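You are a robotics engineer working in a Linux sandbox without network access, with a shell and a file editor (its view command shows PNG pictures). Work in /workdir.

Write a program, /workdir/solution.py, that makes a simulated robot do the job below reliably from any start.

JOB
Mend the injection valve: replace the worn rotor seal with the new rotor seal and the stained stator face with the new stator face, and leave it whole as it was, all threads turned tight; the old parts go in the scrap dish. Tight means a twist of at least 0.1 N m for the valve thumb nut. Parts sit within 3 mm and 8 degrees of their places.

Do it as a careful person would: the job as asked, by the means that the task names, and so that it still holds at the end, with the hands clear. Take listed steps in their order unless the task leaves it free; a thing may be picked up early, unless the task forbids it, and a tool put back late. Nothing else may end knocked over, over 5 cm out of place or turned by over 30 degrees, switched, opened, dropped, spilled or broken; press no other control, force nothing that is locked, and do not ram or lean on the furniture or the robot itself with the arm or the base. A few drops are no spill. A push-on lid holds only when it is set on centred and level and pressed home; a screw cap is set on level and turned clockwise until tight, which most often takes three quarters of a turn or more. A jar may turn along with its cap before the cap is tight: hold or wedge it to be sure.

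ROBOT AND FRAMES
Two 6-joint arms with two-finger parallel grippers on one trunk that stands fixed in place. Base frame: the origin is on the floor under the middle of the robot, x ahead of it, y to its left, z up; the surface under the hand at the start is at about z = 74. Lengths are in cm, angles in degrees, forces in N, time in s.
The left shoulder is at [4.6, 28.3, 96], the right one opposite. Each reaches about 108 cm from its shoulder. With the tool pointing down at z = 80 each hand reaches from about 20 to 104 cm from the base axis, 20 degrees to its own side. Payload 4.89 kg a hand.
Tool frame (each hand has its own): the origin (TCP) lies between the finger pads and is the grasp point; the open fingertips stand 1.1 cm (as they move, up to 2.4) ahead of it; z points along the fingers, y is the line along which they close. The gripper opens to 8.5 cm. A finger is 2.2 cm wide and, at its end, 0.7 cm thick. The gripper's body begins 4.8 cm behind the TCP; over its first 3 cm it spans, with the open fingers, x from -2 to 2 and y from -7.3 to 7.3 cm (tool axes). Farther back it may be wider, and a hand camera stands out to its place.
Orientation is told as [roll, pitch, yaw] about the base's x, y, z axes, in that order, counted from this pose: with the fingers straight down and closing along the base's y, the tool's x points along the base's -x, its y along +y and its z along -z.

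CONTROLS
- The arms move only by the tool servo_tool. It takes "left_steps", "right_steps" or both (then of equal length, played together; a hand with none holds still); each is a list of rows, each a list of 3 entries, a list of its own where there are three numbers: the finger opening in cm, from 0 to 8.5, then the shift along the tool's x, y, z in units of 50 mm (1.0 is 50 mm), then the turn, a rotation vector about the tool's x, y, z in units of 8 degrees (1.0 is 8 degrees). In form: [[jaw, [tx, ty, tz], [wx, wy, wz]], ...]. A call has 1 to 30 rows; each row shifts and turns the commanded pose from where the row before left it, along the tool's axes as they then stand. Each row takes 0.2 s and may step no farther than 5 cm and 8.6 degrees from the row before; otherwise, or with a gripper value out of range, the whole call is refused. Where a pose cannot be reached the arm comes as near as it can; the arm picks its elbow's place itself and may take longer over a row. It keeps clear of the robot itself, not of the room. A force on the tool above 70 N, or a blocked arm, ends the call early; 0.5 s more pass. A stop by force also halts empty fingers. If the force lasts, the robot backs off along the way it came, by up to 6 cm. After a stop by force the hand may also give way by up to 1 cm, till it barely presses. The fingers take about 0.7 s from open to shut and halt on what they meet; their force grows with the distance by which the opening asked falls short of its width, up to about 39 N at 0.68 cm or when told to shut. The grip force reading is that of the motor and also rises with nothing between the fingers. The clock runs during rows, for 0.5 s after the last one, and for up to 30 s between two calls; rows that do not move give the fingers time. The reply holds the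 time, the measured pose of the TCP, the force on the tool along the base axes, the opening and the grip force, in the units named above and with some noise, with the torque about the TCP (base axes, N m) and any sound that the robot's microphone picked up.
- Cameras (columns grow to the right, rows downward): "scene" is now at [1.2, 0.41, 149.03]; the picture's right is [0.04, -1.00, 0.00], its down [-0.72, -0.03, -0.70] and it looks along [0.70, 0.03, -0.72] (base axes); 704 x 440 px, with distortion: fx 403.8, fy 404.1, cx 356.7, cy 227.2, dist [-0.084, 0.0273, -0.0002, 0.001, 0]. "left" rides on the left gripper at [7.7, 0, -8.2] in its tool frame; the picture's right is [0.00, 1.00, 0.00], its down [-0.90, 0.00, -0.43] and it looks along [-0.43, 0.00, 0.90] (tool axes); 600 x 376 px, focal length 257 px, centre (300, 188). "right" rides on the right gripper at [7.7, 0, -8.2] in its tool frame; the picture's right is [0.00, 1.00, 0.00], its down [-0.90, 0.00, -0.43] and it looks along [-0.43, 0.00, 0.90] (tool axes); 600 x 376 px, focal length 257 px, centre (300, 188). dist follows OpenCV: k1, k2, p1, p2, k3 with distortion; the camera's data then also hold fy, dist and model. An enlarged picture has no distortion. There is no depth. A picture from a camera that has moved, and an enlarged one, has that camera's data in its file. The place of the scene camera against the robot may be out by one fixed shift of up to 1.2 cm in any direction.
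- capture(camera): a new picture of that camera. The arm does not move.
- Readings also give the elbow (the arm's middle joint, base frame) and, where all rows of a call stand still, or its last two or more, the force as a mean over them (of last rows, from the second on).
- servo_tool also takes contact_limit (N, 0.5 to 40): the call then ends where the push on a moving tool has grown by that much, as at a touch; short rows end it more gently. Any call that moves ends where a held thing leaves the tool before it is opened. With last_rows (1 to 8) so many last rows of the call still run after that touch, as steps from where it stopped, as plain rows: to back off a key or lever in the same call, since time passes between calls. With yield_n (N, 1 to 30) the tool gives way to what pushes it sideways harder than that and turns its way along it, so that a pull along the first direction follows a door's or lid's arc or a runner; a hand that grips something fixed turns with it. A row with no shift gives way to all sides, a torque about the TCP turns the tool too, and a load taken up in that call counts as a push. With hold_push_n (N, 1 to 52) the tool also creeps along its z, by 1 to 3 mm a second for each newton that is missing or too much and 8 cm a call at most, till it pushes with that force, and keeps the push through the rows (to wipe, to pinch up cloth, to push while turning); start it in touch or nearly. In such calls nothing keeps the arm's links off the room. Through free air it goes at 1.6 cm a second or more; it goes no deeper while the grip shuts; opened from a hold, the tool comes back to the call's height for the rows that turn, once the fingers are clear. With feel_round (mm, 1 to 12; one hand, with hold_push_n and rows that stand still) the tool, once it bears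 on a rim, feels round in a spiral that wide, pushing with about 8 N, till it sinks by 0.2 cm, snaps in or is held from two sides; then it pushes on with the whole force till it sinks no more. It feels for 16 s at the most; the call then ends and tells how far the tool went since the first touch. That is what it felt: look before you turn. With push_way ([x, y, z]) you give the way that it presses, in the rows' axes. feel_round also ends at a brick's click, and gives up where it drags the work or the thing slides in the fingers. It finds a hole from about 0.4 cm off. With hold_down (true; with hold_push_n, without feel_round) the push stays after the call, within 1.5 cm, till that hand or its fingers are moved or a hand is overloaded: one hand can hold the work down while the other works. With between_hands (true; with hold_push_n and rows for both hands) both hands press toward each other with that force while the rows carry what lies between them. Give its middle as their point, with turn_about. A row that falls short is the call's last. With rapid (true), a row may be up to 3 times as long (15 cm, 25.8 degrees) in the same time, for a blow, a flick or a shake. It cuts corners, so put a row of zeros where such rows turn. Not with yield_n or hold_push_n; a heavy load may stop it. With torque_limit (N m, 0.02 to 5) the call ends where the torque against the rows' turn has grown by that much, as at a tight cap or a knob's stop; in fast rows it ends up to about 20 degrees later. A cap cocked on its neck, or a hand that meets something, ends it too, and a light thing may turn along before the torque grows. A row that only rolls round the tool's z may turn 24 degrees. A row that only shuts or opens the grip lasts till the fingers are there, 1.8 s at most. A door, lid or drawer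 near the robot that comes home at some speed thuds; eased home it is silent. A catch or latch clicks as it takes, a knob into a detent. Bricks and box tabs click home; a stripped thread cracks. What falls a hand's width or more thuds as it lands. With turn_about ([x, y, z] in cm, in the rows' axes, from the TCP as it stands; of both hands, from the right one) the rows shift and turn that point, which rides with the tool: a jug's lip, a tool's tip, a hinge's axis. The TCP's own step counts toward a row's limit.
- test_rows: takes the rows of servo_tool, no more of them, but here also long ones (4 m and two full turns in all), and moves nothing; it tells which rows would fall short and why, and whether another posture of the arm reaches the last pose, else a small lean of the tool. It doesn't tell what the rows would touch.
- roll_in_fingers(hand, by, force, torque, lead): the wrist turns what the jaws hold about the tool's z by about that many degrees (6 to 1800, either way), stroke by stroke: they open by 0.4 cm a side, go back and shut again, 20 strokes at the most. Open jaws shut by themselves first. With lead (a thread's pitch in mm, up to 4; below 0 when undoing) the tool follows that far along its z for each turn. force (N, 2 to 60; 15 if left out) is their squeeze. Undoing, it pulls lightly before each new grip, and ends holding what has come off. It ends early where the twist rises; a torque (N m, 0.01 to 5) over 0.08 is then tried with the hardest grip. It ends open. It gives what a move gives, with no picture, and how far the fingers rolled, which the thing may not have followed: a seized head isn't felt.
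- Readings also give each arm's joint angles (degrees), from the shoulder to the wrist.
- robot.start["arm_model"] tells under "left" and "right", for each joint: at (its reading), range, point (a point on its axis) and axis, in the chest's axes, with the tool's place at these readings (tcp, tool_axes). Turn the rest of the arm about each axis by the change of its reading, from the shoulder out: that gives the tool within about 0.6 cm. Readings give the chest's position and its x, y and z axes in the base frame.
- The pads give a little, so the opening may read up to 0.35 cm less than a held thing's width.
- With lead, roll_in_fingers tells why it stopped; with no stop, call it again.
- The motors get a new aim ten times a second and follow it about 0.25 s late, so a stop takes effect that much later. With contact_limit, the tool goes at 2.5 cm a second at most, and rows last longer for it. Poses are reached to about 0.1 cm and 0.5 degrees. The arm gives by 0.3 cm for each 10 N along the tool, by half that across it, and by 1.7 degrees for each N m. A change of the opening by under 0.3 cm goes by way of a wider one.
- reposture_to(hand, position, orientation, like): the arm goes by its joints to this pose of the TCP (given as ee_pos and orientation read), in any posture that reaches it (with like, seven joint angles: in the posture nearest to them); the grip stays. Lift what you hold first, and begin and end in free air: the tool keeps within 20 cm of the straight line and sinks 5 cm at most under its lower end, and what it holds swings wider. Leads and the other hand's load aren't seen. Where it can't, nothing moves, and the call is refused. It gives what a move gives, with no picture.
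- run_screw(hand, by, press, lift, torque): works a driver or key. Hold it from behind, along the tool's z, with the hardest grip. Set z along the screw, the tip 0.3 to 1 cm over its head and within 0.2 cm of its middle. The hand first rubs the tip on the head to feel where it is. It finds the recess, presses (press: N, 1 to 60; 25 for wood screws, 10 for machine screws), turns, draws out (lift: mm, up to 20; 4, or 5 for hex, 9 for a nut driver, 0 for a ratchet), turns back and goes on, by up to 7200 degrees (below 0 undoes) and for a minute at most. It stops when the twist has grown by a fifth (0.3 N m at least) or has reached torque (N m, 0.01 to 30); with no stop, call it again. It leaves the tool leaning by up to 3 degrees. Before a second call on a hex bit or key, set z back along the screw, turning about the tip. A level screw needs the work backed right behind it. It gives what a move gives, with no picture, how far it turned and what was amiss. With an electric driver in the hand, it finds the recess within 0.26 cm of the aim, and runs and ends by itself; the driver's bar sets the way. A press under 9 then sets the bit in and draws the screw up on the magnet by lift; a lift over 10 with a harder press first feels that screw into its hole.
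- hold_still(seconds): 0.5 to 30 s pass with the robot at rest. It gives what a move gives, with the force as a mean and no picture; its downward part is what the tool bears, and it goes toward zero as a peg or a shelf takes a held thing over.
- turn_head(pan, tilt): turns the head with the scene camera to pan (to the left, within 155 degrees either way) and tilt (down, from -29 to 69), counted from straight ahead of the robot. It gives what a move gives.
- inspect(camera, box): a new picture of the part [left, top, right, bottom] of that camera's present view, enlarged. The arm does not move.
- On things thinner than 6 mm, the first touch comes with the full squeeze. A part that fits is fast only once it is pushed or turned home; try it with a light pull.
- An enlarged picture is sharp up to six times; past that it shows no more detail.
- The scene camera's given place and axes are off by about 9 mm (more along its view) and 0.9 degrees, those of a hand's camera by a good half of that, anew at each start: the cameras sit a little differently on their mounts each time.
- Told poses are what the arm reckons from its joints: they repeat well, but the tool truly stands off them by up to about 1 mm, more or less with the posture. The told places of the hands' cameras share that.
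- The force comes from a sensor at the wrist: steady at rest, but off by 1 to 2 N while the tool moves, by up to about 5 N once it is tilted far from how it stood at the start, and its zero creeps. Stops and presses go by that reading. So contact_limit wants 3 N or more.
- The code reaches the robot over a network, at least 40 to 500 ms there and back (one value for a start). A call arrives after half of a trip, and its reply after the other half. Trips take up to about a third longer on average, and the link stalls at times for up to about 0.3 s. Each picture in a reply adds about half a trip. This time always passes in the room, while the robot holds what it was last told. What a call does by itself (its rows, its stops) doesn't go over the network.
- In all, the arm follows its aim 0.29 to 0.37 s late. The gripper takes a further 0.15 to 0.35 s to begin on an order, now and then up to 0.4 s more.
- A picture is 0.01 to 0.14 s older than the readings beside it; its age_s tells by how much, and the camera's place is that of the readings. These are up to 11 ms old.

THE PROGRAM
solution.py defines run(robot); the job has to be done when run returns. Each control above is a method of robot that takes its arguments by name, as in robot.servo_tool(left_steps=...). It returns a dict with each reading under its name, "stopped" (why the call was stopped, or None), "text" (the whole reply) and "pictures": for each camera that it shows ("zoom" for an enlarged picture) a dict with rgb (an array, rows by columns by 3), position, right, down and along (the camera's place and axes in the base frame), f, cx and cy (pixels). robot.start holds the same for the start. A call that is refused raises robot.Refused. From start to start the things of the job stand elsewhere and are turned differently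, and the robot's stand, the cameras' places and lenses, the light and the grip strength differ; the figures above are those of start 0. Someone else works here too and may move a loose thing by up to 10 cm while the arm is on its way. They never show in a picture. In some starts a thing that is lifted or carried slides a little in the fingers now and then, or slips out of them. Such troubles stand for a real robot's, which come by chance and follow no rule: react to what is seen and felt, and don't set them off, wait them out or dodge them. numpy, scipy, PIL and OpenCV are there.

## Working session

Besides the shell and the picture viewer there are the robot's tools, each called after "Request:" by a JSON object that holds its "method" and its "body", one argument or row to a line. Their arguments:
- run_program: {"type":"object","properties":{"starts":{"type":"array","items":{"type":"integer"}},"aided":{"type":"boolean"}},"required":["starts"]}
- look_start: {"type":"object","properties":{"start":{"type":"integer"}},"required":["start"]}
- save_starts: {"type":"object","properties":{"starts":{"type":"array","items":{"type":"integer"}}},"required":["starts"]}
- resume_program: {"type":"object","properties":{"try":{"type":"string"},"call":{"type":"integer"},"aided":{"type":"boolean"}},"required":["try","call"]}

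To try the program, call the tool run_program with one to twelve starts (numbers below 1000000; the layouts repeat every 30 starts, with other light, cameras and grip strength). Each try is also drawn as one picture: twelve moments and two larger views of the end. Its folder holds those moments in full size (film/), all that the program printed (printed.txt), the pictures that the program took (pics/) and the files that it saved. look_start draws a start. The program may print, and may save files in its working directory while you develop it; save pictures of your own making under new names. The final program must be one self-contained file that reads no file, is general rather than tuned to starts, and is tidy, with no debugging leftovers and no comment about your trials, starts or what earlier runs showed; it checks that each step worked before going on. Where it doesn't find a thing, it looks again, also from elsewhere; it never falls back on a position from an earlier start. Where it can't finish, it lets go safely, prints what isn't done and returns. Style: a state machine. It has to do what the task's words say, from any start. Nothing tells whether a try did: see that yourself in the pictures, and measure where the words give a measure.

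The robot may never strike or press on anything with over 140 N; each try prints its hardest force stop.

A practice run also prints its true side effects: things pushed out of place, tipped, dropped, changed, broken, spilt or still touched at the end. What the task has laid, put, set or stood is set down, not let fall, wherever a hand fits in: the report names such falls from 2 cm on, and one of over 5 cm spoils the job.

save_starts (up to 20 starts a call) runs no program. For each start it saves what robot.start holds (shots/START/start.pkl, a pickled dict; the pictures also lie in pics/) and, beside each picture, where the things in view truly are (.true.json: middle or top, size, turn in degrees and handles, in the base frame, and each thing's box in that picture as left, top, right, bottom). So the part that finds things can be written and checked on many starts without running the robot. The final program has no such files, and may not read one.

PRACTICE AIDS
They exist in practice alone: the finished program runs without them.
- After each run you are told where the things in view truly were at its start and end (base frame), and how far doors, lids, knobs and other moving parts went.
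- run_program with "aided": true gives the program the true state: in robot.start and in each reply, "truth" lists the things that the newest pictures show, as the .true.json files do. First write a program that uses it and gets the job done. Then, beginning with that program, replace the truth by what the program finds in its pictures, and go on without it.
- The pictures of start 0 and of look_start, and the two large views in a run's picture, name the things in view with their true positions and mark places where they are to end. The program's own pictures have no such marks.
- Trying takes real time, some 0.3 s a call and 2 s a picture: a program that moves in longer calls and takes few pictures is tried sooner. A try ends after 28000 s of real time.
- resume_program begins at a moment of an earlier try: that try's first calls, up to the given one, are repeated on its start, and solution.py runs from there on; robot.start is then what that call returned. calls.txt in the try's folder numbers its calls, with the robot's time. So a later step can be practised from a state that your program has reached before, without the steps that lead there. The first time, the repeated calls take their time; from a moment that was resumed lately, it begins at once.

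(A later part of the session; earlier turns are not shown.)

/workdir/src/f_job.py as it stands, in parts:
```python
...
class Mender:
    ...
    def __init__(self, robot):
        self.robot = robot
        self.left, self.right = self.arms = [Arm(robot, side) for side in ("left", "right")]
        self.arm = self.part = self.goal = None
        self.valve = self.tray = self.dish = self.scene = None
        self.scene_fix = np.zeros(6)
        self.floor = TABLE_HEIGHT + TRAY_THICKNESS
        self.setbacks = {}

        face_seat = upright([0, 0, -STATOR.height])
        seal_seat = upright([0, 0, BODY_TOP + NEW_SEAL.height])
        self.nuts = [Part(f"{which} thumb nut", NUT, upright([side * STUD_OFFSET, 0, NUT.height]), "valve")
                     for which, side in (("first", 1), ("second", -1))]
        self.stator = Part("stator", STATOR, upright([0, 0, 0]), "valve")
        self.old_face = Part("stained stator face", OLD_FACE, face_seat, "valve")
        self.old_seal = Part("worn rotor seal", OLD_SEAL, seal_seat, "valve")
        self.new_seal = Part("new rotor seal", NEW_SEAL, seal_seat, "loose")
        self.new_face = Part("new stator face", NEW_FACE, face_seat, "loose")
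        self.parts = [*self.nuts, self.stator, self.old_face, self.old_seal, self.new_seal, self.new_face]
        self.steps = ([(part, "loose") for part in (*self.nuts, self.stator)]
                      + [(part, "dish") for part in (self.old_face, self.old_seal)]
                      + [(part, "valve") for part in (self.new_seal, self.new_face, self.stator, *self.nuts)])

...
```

```bash
cd /workdir; cat mont.py; python3 mont.py /tmp/m.png 3 1 runs/014_start4/pics/359_left.png runs/014_start4/pics/363_left.png runs/014_start4/pics/365_zoom.png runs/014_start7/pics/439_right.png runs/014_start7/pics/441_right.png runs/014_start7/pics/444_zoom.png; for s in 3 8 9 10 11; do grep -A3 "STATE fit .* thumb" runs/014_start$s/log.txt | cut -c1-130; done
```

```text
import sys
from PIL import Image, ImageDraw
out=sys.argv[1]; cols=int(sys.argv[2]); sc=float(sys.argv[3]); fs=sys.argv[4:]
ims=[Image.open(f).convert('RGB') for f in fs]
ims=[i.resize((int(i.width*sc),int(i.height*sc)),Image.LANCZOS) for i in ims]
w=max(i.width for i in ims); h=max(i.height for i in ims)
M=Image.new('RGB',(w*cols,h*((len(ims)+cols-1)//cols)))
for k,i in enumerate(ims):
    ImageDraw.Draw(i).text((3,3),'/'.join(fs[k].split('/')[-3:]),fill=(255,0,255))
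    M.paste(i,(k%cols*w,k//cols*h))
M.save(out)
STATE fit first thumb nut right
    .r t654 n5  [56.53, -9.58, 91.03] [0.0, -0.1, 22.6] e [ 0.02 -0.07  0.05] F [-1.0, 0.5, -0.4] Mz -0.01 w 1.96
    .r t656 n6  [56.58, -9.6, 91.02] [-0.1, -0.2, 142.6] e [ 0.06 -0.07  0.03] F [-0.1, 1.0, -0.1] Mz 0.02 w 1.96
    .r t658 n4  [66.57, -7.77, 91.0] [-0.1, -0.5, 168.4] e [0.07 0.   0.02] F [-0.6, -0.1, -0.2] Mz 0.0 w 1.96
--
STATE fit second thumb nut right
    .r t853 n5  [56.35, -15.06, 90.91] [-0.1, 0.1, 14.7] e [-0.07 -0.04 -0.07] F [0.0, 1.6, -1.3] Mz -0.01 w 1.99
    .r t856 n6  [56.37, -15.01, 90.88] [0.1, 0.1, 136.0] e [-0.03  0.02 -0.08] F [-0.1, -0.4, -0.2] Mz 0.01 w 1.99
    .r t857 n4  [66.61, -11.96, 90.99] [-0.4, 0.2, 164.9] e [0.04 0.02 0.01] F [-0.2, -0.2, 0.0] Mz 0.02 w 1.99
STATE fit first thumb nut right
    .r t707 n5  [57.2, -5.18, 90.87] [0.0, 0.0, 37.6] e [ 0.    0.01 -0.03] F [0.1, 0.3, -0.8] Mz 0.0 w 1.97
    .r t709 n5  [57.21, -5.16, 90.89] [0.1, -0.1, 147.6] e [ 0.01  0.03 -0.  ] F [0.2, 0.3, -0.4] Mz -0.01 w 1.97
    .r t711 n4  [66.51, -2.92, 90.87] [-0.1, -0.2, 172.2] e [-0.1  -0.02 -0.03] F [-0.1, 0.2, -0.1] Mz 0.02 w 1.97
--
STATE fit second thumb nut right
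    .r t937 n5  [57.23, -10.26, 90.94] [0.0, -0.3, 22.5] e [-0.02  0.01  0.04] F [0.2, 0.7, -0.9] Mz -0.02 w 1.97
    .r t939 n6  [57.24, -10.26, 90.87] [-0.1, 0.0, 142.6] e [-0.01  0.   -0.04] F [-0.3, 0.4, -0.3] Mz 0.0 w 1.97
    .r t941 n4  [66.6, -7.07, 90.9] [0.2, -0.3, 168.9] e [0.04 0.02 0.  ] F [-0.5, 0.4, -0.6] Mz 0.0 w 1.97
STATE fit first thumb nut right
    .r t519 n5  [56.62, -9.83, 90.83] [0.2, -0.1, 29.8] e [-0.02 -0.06 -0.04] F [-0.9, -0.3, 0.0] Mz -0.03 w 1.99
    .r t521 n5  [56.62, -9.83, 90.83] [0.4, -0.1, 142.3] e [-0.02 -0.04 -0.03] F [-0.5, 0.6, 0.1] Mz -0.01 w 1.99
    .r t522 n4  [66.49, -7.73, 90.78] [0.4, 0.0, 168.3] e [-0.04 -0.01 -0.09] F [-0.7, 0.0, -0.2] Mz 0.0 w 1.99
--
STATE fit second thumb nut right
    .r t706 n5  [56.64, -15.29, 90.85] [-0.1, 0.1, 15.0] e [-0.02  0.01 -0.02] F [-0.7, 0.5, 0.0] Mz -0.03 w 1.99
    .r t708 n6  [56.66, -15.29, 90.81] [0.2, 0.1, 136.3] e [ 0.    0.   -0.05] F [-0.5, 0.0, -0.2] Mz -0.03 w 1.99
    .r t710 n4  [66.49, -11.89, 90.86] [0.1, 0.1, 164.6] e [ 0.01  0.02 -0.01] F [-1.3, 0.0, 0.4] Mz -0.01 w 1.99
STATE fit first thumb nut left
    .l t520 n5  [71.69, 5.1, 90.91] [-0.1, 0.1, -45.0] e [-0.06  0.01 -0.04] F [0.2, -0.4, -0.8] Mz 0.0 w 1.96
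    .l t523 n7  [71.7, 5.09, 90.93] [0.1, 0.1, 104.2] e [-0.04  0.   -0.01] F [0.1, -0.2, -0.8] Mz 0.01 w 1.96
    .l t524 n4  [81.41, 7.22, 90.94] [-0.1, 0.2, 134.4] e [-0.02  0.04 -0.01] F [0.1, 0.2, -0.7] Mz 0.02 w 1.96
--
STATE fit second thumb nut left
    .l t679 n5  [71.73, 0.24, 90.98] [-0.2, 0.1, -22.4] e [0.05 0.1  0.03] F [0.3, -0.6, -1.5] Mz 0.0 w 1.99
    .l t681 n6  [71.69, 0.22, 90.94] [0.0, 0.1, 100.2] e [-0.    0.06 -0.02] F [0.4, -0.5, -0.6] Mz 0.02 w 1.99
    .l t682 n4  [81.46, 2.98, 90.94] [0.5, -0.1, 131.7] e [-0.01  0.02 -0.01] F [0.2, -0.5, -0.5] Mz 0.02 w 1.99
STATE fit first thumb nut right
    .r t563 n5  [56.26, -6.96, 90.9] [-0.3, 0.0, 22.6] e [-0.05  0.01  0.06] F [-0.9, 0.4, -0.4] Mz -0.02 w 1.95
    .r t565 n5  [56.27, -6.93, 90.87] [0.0, 0.0, 135.9] e [-0.03  0.04  0.02] F [-0.5, 0.0, 0.0] Mz -0.01 w 1.95
    .r t566 n5  [66.34, 2.15, 90.84] [-0.1, -0.2, 175.7] e [-0.02  0.01  0.  ] F [-0.9, 1.1, -0.3] Mz -0.02 w 1.95
--
STATE fit second thumb nut right
    .r t727 n5  [56.34, 7.49, 90.88] [0.0, 0.1, 30.3] e [-0.03 -0.01  0.04] F [-0.3, 1.2, -0.3] Mz -0.01 w 1.95
    .r t729 n5  [56.34, 7.49, 90.89] [0.0, 0.2, 146.5] e [-0.02 -0.01  0.04] F [-0.8, 0.6, -0.1] Mz -0.03 w 1.95
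    .r t731 n5  [66.36, -2.15, 90.87] [0.1, 0.3, 172.6] e [ 0.02 -0.1   0.03] F [-0.8, 0.6, 0.2] Mz -0.01 w 1.95
```

View /tmp/m.png

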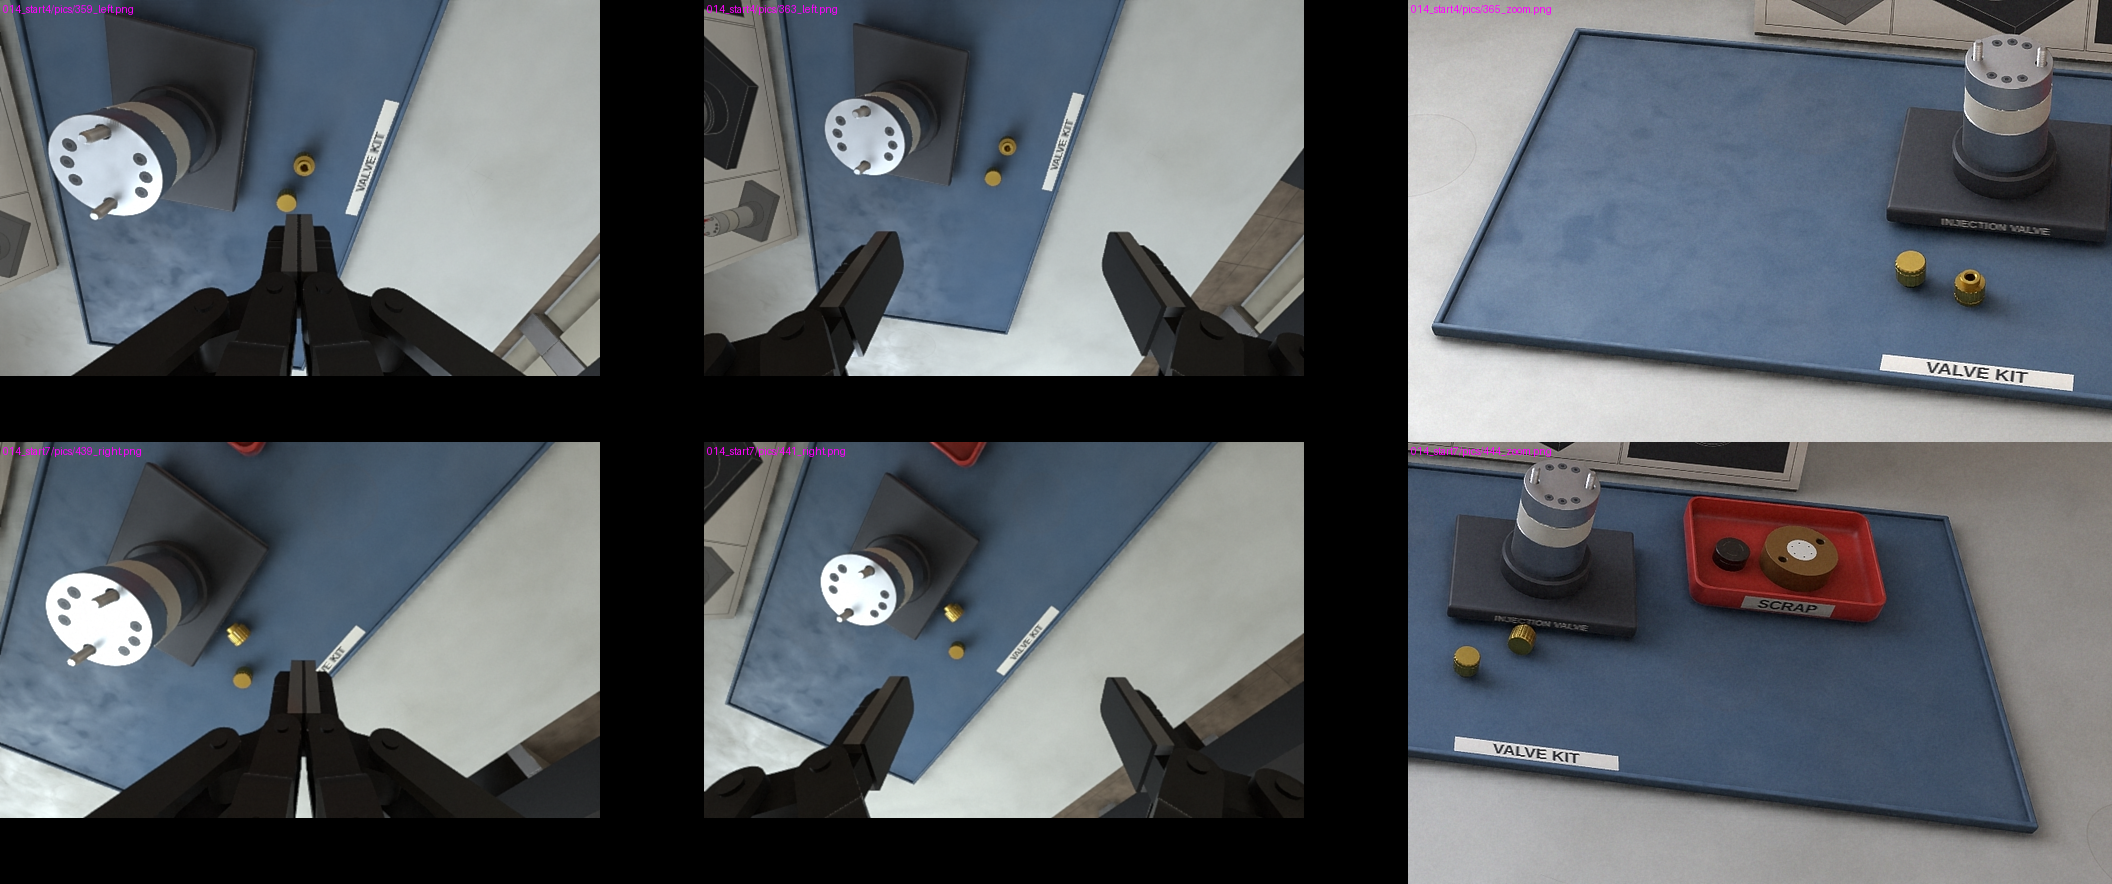

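```bash
cd /workdir; python3 -c "
from PIL import Image
a=Image.open('runs/014_start4/pics/365_zoom.png').crop((470,230,610,320)).resize((840,540),Image.LANCZOS)
b=Image.open('runs/014_start7/pics/439_right.png').crop((190,160,290,260)).resize((540,540),Image.LANCZOS)
c=Image.open('runs/014_start4/pics/359_left.png').crop((250,130,350,230)).resize((540,540),Image.LANCZOS)
M=Image.new('RGB',(1920,540)); M.paste(a,(0,0)); M.paste(b,(840,0)); M.paste(c,(1380,0)); M.save('/tmp/m.png')"; ls runs/014_start4; cat runs/014_start4/printed.txt | tail
```

```text
calls.txt
film
film.png
log.txt
pics
printed.txt
solution.py
setback: the first thumb nut slipped out
```

View /tmp/m.png

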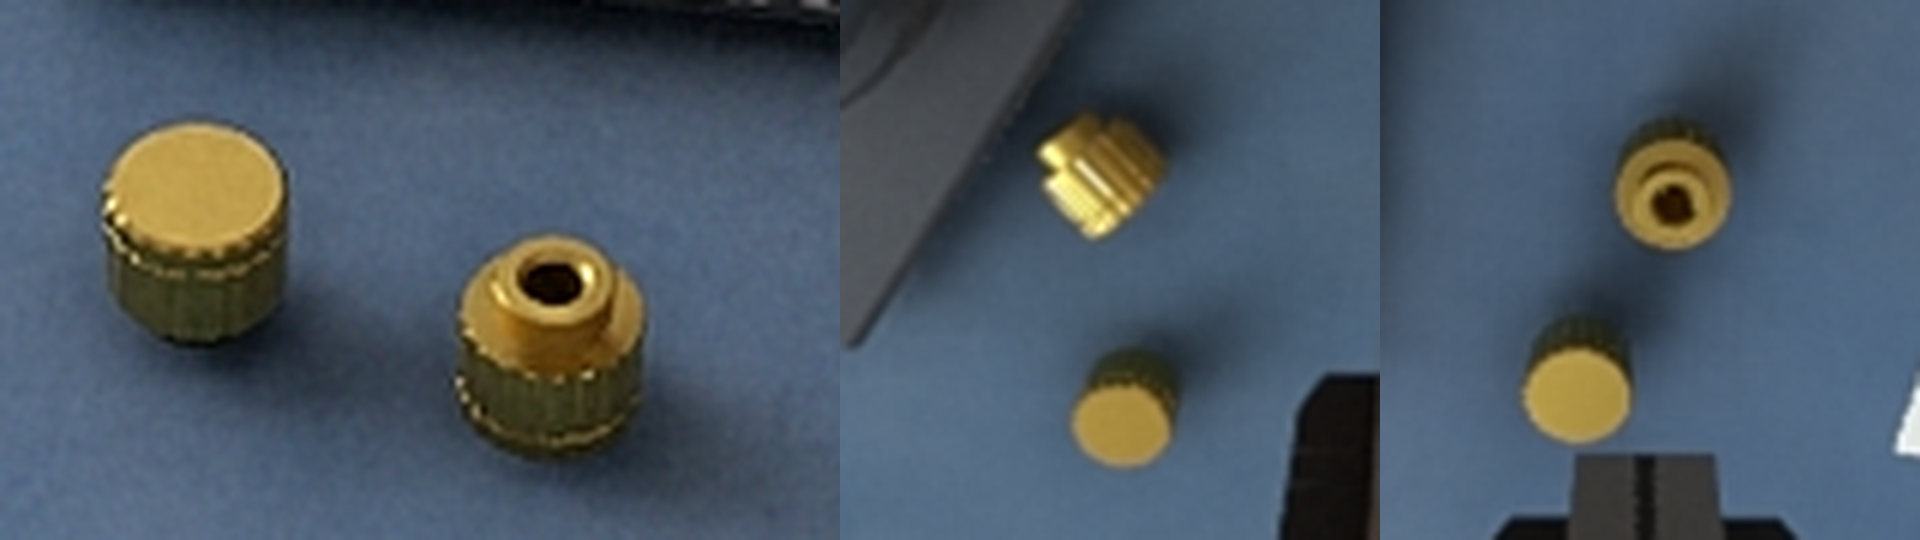

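```bash
cd /workdir; grep -E "bench|fix|dish" runs/014_start10/log.txt | cut -c1-420; for s in 1 3 4 5 6 7 8 9 11; do echo $s; grep -E "bench|  fix|  dish" runs/014_start$s/log.txt | cut -c1-330; done; ls runs/014_start10/pics | head -20
```

```text
  bench [77.0172348   7.17850113 74.6       ] 89.35073852539062 [(array([81.05023758,  6.72786351, 84.5       ]), -89.82928610313235, (0.8720379146919431, 0.1575963635924001)), (array([89.76404025, -7.45996026, 86.5       ]), 81.60943916924178, (0.4881516587677725, 0.13466104502400392)), (array([89.78844941, -7.45433666, 86.5       ]), 81.74456038714978, (0.4786729857819905, 0.13700743453212516))] []
  bench [77.42532349  7.32854271 74.6       ] 89.15263366699219 [(array([81.49098675,  6.81218555, 84.5       ]), -89.69076598275461, (0.8767772511848341, 0.1806777078638632)), (array([81.48889753,  6.81011702, 84.5       ]), -89.76384122715969, (0.8672985781990521, 0.15253459082709417)), (array([90.26032576, -7.79599838, 86.5       ]), 89.1740785049726, (0.46919431279620855, 0.13361218114378592))] []
  bench [75.59036255  6.62459373 74.6       ] 89.29927062988281 [(array([79.52089292,  6.24925289, 84.5       ]), -89.85099583574723, (0.8341232227488151, 0.16061865085016483)), (array([87.84987084, -7.40606444, 86.5       ]), 80.78698639805222, (0.45023696682464454, 0.12399769964672269)), (array([87.86815519, -7.39100733, 86.5       ]), 80.46288619293513, (0.4549763033175355, 0.12260035610703565))] [array([ 81.69293
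  fix [-0.44 -0.28 -0.85] [-0.1  -0.31  0.09] [81.38  4.94 85.44] 90.06222497553425 0.00893821504747605
  fix [-0.12 -0.31  0.3 ] [-0.37  0.29 -0.35] [81.46  5.07 85.45] 90.23866109178671 0.008038884217815984
  dish [ 85.83698273 -14.55777931  76.64923728] 89.9753646850586 was [ 84.86083808 -13.73141264  76.64923728]
1
  bench [67.50138855  4.79891014 74.6       ] 89.67971038818361 [(array([81.27829397, -5.07302643, 86.5       ]), 86.23978115650483, (0.45023696682464454, 0.09255042530241465)), (array([82.24779584, -5.29976267, 84.5       ]), 87.29915374024945, (0.4597156398104265, 0.0833318132572073)), (array([71.52178379,  4.88014338, 84.5   
  fix [ 0.1  -0.71 -0.12] [ 0.55 -0.03 -0.07] [71.43  5.12 85.46] -89.74967340431905 0.008952305129613869
  fix [-0.18  0.21  0.33] [-0.32 -0.64 -0.32] [71.57  5.04 85.47] 90.16246366672954 0.007733800094259891
  dish [ 75.97776031 -14.37239647  76.66923728] 90.19159060716629 was [ 75.25655209 -14.07879196  76.66923728]
3
  bench [64.81397247 -9.96072006 74.6       ] 89.01628112792969 [(array([66.74621804, -9.96016323, 86.5       ]), 89.17683126668854, (0.8909952606635071, 0.22988873436337423)), (array([ 79.83684238, -21.42305214,  84.5       ]), 75.62335567145531, (0.44075829383886256, 0.06524616196042014)), (array([ 78.59145313, -21.11360055,  
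  bench [64.63647461 -9.84606934 74.6       ] 89.03971099853514 [(array([66.62907311, -9.86294677, 86.5       ]), 89.20351299619259, (0.8720379146919431, 0.2148253173424453)), (array([ 77.35864735, -20.42900263,  86.5       ]), 83.4066317120524, (0.45023696682464454, 0.07144634938113903)), (array([ 79.63851576, -21.24396418,  84
  bench [64.43325806 -9.74364853 74.6       ] 88.97092437744142 [(array([ 79.24282053, -20.77884448,  84.5       ]), 79.49276016808537, (0.43601895734597157, 0.09296671044889583)), (array([66.35567638, -9.71840973, 86.5       ]), 89.11147819365999, (0.8530805687203792, 0.21000691822596956)), (array([ 79.20257609, -20.74550293,  
  bench [ 64.97285461 -10.39857864  74.6       ] 89.10685729980469 [(array([ 66.91601512, -10.37034872,  86.5       ]), 89.18678259995966, (0.8767772511848341, 0.21628624169284072)), (array([ 79.32704819, -21.42374279,  86.5       ]), 80.13549492128743, (0.45023696682464454, 0.1151023201210789)), (array([ 77.41254395, -21.451570
  fix [-0.28 -0.07 -0.34] [ 0.31 -0.36 -0.19] [66.55 -9.96 85.4 ] 89.95669020175593 0.009781661493687255
  fix [ 0.18 -0.29 -0.26] [-0.4  -0.43 -0.16] [66.56 -9.88 85.48] 90.21494068748902 0.006507798187156355
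  dish [ 71.03987122 -29.39321518  76.67923728] 90.46779608726501 was [ 67.4286504  -27.29836169  76.67923728]
4
  bench [80.96185303  5.27449036 74.6       ] 90.55643224716187 [(array([84.14100312,  5.64630427, 85.5       ]), -24.84874941228944, (0.5876777251184834, 0.12315829216487821)), (array([83.0040104 ,  5.46409179, 86.5       ]), -89.51109101493627, (0.8720379146919431, 0.15907714354298105)), (array([95.33952321, -6.20699511, 84.5 
  fix [ 0.05 -0.42 -0.48] [-0.09  0.23  0.75] [81.51  5.07 85.42] 90.30872470915331 0.010248842037020506
  fix [-0.01  0.3   0.96] [ 0.63 -0.26  0.01] [81.46  4.96 85.47] 89.88320230420155 0.010008152024238326
  dish [ 86.08647919 -14.438447    76.66923728] 90.12309202551842 was [ 85.41262342 -12.17383333  76.66923728]
5
  bench [69.93710327  9.32161713 74.6       ] 90.89450055360795 [(array([82.11151761, -1.24421745, 86.5       ]), 88.58201693535192, (0.4976303317535545, 0.08734154575085513)), (array([83.79764728, -1.36111007, 86.5       ]), -88.5338505837033, (0.4597156398104265, 0.10938201884113294)), (array([72.74429425,  9.89834988, 85.5   
  fix [-0.02 -0.21  1.35] [-0.33  0.09 -0.01] [71.56 10.07 85.4 ] 90.2082198091816 0.007581857673627235
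  fix [-0.21 -0.13 -0.22] [-0.61  0.11 -0.71] [71.56 10.01 85.45] 89.94814521033251 0.008701359631082511
  dish [76.16188049 -9.49672222 76.64923728] 90.10816127061844 was [76.03830818 -7.40090491 76.64923728]
6
  bench [65.8685379   5.79201698 74.6       ] 89.83843994140625 [(array([80.3347738 , -5.90325842, 85.5       ]), 80.2000451848532, (0.43601895734597157, 0.10989987534820717)), (array([69.80015106,  5.74678771, 84.5       ]), 59.95338976513253, (0.6919431279620853, 0.1678116863997525)), (array([79.90952572, -6.17381676, 84.5    
  fix [ 0.42 -0.11  0.59] [ 0.13 -0.15  0.07] [71.45  5.11 85.43] 89.99408403512744 0.009544439230992657
  fix [ 0.19 -0.7  -0.53] [-0.21 -0.2   0.09] [71.6   5.03 85.44] 90.0417228795012 0.010304292034307688
  dish [ 75.99968719 -14.37632942  76.63923728] 89.75846099853516 was [ 75.36948764 -13.99684322  76.63923728]
7
  bench [71.1302948  -9.76450348 74.6       ] 89.03547668457031 [(array([ 85.69086702, -22.94748152,  84.5       ]), 79.596401668427, (0.44075829383886256, 0.10867230475894986)), (array([73.07488569, -9.68584336, 86.5       ]), 89.23653156797067, (0.8578199052132701, 0.21279501536535833)), (array([ 85.20651086, -22.4738426 ,  86
  bench [70.90466309 -9.43748856 74.6       ] 88.99640655517578 [(array([73.74910367, -9.47922847, 85.5       ]), -19.001810248836147, (0.5450236966824644, 0.13085492388911976)), (array([ 85.44186582, -22.4783726 ,  84.5       ]), 78.59073238679946, (0.44549763033175355, 0.11235288211277553)), (array([ 85.42822698, -22.500496  ,
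  bench [70.70092773 -9.35798645 74.6       ] 89.01229858398438 [(array([72.63825271, -9.22623365, 86.5       ]), 89.15397686161238, (0.8104265402843602, 0.21742544161579597)), (array([ 83.84351425, -21.94569366,  85.5       ]), 78.14665410295346, (0.4312796208530806, 0.08720648351800503)), (array([ 83.87799221, -22.00720518,  8
  fix [0.3  0.18 0.02] [ 0.02  0.07 -0.52] [ 71.54 -10.07  85.38] 89.80674804520869 0.005029573612089389
  fix [-0.06  0.11  0.28] [ 0.06  0.4  -0.02] [ 71.6  -10.03  85.47] 89.68889166355787 0.009998667617829304
  dish [ 76.08699036 -29.58856773  76.66923728] 89.61273956298828 was [ 75.20043574 -28.12782511  76.66923728]
8
  bench [63.46478271 -4.16753006 74.6       ] 90.69794613122941 [(array([67.1032052 , -4.06437584, 84.5       ]), -89.35653711852869, (0.8625592417061612, 0.19218070671041176)), (array([ 77.63869188, -13.8725952 ,  86.5       ]), -33.910847016611186, (0.3886255924170616, 0.14634329175192212)), (array([ 78.90568741, -14.10776247,
  fix [0.15 0.31 0.15] [-0.32  0.34  0.27] [66.48 -5.04 85.41] 90.01806248538637 0.006703456396363661
  fix [-0.19  0.23  1.21] [ 0.21 -0.16 -0.05] [66.61 -5.   85.4 ] 90.2946826351139 0.0075707917576168515
  dish [ 71.20368195 -24.56553078  76.59923728] 90.24520544707775 was [ 70.97731469 -23.35803023  76.59923728]
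9
  bench [ 63.32220459 -11.05919647  74.6       ] 90.05935228988528 [(array([ 76.73053386, -23.24562242,  85.5       ]), 81.00998015130715, (0.4834123222748815, 0.0785247737137729)), (array([ 76.45213416, -23.64665366,  85.5       ]), -32.21235240725922, (0.4028436018957346, 0.1906858588021899)), (array([ 67.19280353, -11.0275282
  fix [-0.2   0.13  0.14] [-0.2   0.25  0.55] [ 66.49 -10.    85.43] 89.9327268283345 0.008885753012575548
  fix [-0.23 -0.12  1.24] [0.17 0.42 0.14] [66.49 -9.81 85.37] 90.17275616187744 0.006046280983302177
  dish [ 71.00775146 -29.29293823  76.56923728] 90.09457586705685 was [ 70.51931985 -28.43119257  76.56923728]
11
  bench [63.81030655 -0.70267487 74.6       ] 89.69252014160158 [(array([65.75095981, -0.60581367, 86.5       ]), -90.451733232597, (0.8720379146919431, 0.18238839901313578)), (array([78.98492613, -9.37606871, 84.5       ]), 87.00888693502665, (0.4834123222748815, 0.0835211403155453)), (array([79.35817911, -9.13384361, 85.5     
  fix [-0.01  0.11  0.86] [0.38 0.66 0.22] [66.47  0.16 85.39] 90.1015072600026 0.010399358206883313
  fix [-0.22 -0.37  0.67] [ 0.47 -0.32  0.33] [6.637e+01 4.000e-02 8.534e+01] 90.27872819982748 0.004953881153497847
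  dish [ 70.84169769 -19.44864655  76.53923728] 90.25684258341789 was [ 70.23926011 -19.47167049  76.53923728]
000_left.json
000_left.png
000_right.json
000_right.png
000_scene.json
000_scene.png
004_scene.json
004_scene.png
005_zoom.json
005_zoom.png
006_zoom.json
006_zoom.png
007_zoom.json
007_zoom.png
008_zoom.json
008_zoom.png
009_zoom.json
009_zoom.png
010_zoom.json
010_zoom.png
```

```bash
cd /workdir; for s in 3 4 7 8 9 10 11; do echo start $s; awk '/^STATE/{st=$2" "$3" "$4" "$5} /grip (loose|level)/{print st, $0}' runs/014_start$s/log.txt | grep -E "nut|seal" | grep level | cut -c1-110 | sed 's/thumb nut//; s/rotor seal//; s/grip level//'; done | cut -c1-90 | paste - - | column -t -s$'\t' | head -60
```

```text
bash: column: command not found
```

```bash
cd /workdir; for s in 3 4 7 8 9 10 11; do echo start $s; awk '/^STATE/{st=$2" "$3} /grip level/{print st, $0}' runs/014_start$s/log.txt | grep -E "first|second|new" | sed 's/grip level//; s/share/sh/; s/marks.*//' | tr -s ' ' | paste - - ; done; grep -h "eased" runs/014_start*/log.txt | sort | uniq -c | tr '\n' ';'; grep -h "twists\|nut stands" runs/014_start{3,8,9}/log.txt | cut -c1-150
```

```text
start 3
pick_up new [ 0.07 0.13 -0.07] spin -1.2 tilt 0.9 sh 0.83 	fit new [-0.05 0.12 0.06] spin 0.0 tilt 0.4 sh 0.73 
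pick_up new [0. 0.1 0.08] spin -0.3 tilt 0.0 sh 0.85 	fit new [-0.02 0.11 0.09] spin -0.4 tilt 0.8 sh 0.80 
pick_up first [ 0.08 0.11 -0.02] spin -0.3 tilt 0.9 sh 1.00 	fit first [ 0.07 0.1 -0.02] spin 5.5 tilt 0.7 sh 0.95 
pick_up second [ 0.54 0.13 -0.51] spin -1.8 tilt 0.7 sh 0.71 	fit second [ 0.03 0.12 -0. ] spin 12.1 tilt 0.9 sh 1.00 
start 4
pick_up new [ 0.11 -0.01 -0.12] spin -0.1 tilt 0.0 sh 0.68 	fit new [ 0.01 -0.03 -0. ] spin -0.1 tilt 0.0 sh 0.77 
pick_up new [-0.03 -0.03 0.02] spin 0.1 tilt 0.0 sh 0.83 	fit new [-0.06 -0.03 0.04] spin 0.1 tilt 0.0 sh 0.80 
pick_up first [ 0.06 -0.03 -0.05] spin -0.0 tilt 0.0 sh 0.97 	
start 7
pick_up new [0.02 0.13 0.04] spin 0.3 tilt 0.5 sh 0.92 	fit new [-0.05 0.14 0.05] spin -14.7 tilt 0.7 sh 0.90 
pick_up new [0.03 0.12 0.03] spin 0.0 tilt 0.0 sh 0.83 	fit new [0.01 0.13 0.06] spin 0.0 tilt 0.6 sh 0.76 
pick_up first [ 0.07 0.11 -0.05] spin 0.5 tilt 0.5 sh 1.00 	
start 8
pick_up new [-0.13 -0.03 -0.17] spin 1.0 tilt 0.0 sh 0.77 	fit new [-0.29 -0.04 -0.02] spin 0.7 tilt 0.0 sh 0.85 
pick_up new [-0.05 -0.02 0.04] spin 0.2 tilt 0.0 sh 0.83 	fit new [-0.06 -0.02 0.05] spin 0.1 tilt 0.5 sh 0.85 
pick_up first [ 0.02 -0.01 -0.05] spin 0.2 tilt 0.0 sh 1.00 	fit first [ 0.01 -0.01 -0.05] spin -2.1 tilt 0.0 sh 0.95 
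pick_up second [ 0.43 -0.04 -0.46] spin 0.3 tilt 0.0 sh 0.74 	fit second [ 0.02 -0.02 -0.03] spin -1.0 tilt 0.0 sh 0.95 
start 9
pick_up new [ 0.12 0.15 -0.12] spin -0.1 tilt 0.4 sh 0.68 	fit new [-0.01 0.14 0.01] spin -1.3 tilt 0.3 sh 0.92 
pick_up new [0.04 0.15 0.03] spin 0.2 tilt 0.0 sh 0.85 	fit new [0.02 0.15 0.05] spin 0.2 tilt 0.0 sh 0.83 
pick_up first [ 0.1 0.14 -0.09] spin -0.7 tilt 0.0 sh 1.00 	fit first [ 0.09 0.13 -0.07] spin -3.1 tilt 0.2 sh 1.00 
pick_up second [ 0.51 0.13 -0.53] spin -2.4 tilt 0.8 sh 0.82 	fit second [ 0.02 0.14 -0.06] spin -3.3 tilt 0.7 sh 0.95 
start 10
pick_up new [ 0.13 0.09 -0.1 ] spin -0.1 tilt 0.4 sh 0.60 	fit new [-0.03 0.08 0.06] spin -0.1 tilt 0.0 sh 0.90 
pick_up new [ 0.03 0.08 -0.01] spin 0.0 tilt 0.0 sh 0.78 	fit new [0.01 0.09 0. ] spin -0.0 tilt 0.0 sh 0.75 
pick_up first [ 0.02 0.08 -0.02] spin 0.6 tilt 0.0 sh 1.00 	fit first [ 0.01 0.08 -0.01] spin -5.4 tilt 0.0 sh 0.97 
pick_up second [ 0.04 0.09 -0.01] spin 0.8 tilt 0.0 sh 0.95 	fit second [ 0.04 0.09 -0.01] spin 4.3 tilt 0.0 sh 0.92 
start 11
pick_up new [-0.04 0.03 0.09] spin -0.0 tilt 0.0 sh 0.83 	fit new [-0.02 0.03 0.06] spin -0.6 tilt 0.6 sh 0.85 
pick_up new [0.04 0.04 0.05] spin 0.1 tilt 0.0 sh 0.84 	fit new [0.04 0.04 0.05] spin -0.0 tilt 0.3 sh 0.78 
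pick_up first [ 0.06 0.04 -0.02] spin -1.2 tilt 0.6 sh 1.00 	fit first [ 0.07 0.04 -0.03] spin -4.7 tilt 0.5 sh 0.95 
pick_up second [ 0.06 0.04 -0.04] spin 1.6 tilt 0.6 sh 1.00 	fit second [ 0.06 0.04 -0.03] spin -5.7 tilt 0.0 sh 0.97 
      3   eased to -0.01;      1   eased to -0.02;      1   eased to -0.03;      3   eased to -0.05;      1   eased to -0.06;      1   eased to -0.1;      3   eased to 0.0;      3   eased to 0.01;      2   eased to 0.02;      2   eased to 0.03;      1   eased to 0.05;      1   eased to 0.42;      1   eased to 0.48;      1   eased to 0.5;      1   eased to 0.53;      1   eased to 0.54;      1   eased to 0.55;      2   eased to 0.56;      2   eased to 0.57;      5   eased to 0.58;      2   eased to 0.59;      1   eased to 0.6;      2   eased to 0.62;      2   eased to 0.63;      1   eased to 0.64;      3   eased to 0.65;      1   eased to 0.67;      2   eased to 0.68;      1   eased to 0.69;      1   eased to 0.7;      1   eased to 1.18;      2   eased to 1.19;      1   eased to 1.2;      1   eased to 1.22;      1   eased to 1.26;      1   eased to 1.27;      2   eased to 1.37;      1   eased to 1.38;      2   eased to 1.39;      2   eased to 1.4;  twists [ 0.1   0.13  0.12  0.16  0.12  0.07  0.04  0.02  0.02  0.07  0.15  0.17
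  nut stands at -0.01
  twists [0.07 0.09 0.12 0.18 0.12 0.1  0.07 0.05 0.09 0.11 0.13 0.15 0.18 0.14
  nut stands at 0.01
  twists [0.01 0.02 0.07 0.06 0.08 0.14 0.17 0.12 0.08 0.06 0.07 0.07 0.1  0.13
  nut stands at 0.03
  twists [0.15 0.19 0.21]
  nut stands at 0.01
  twists [0.11 0.15 0.14 0.15 0.09 0.09 0.06 0.08 0.1  0.15 0.15 0.2 ]
  nut stands at 0.02
  twists [0.11 0.18 0.17 0.17 0.14 0.13 0.1  0.1  0.1  0.1  0.15 0.19]
  nut stands at -0.02
```

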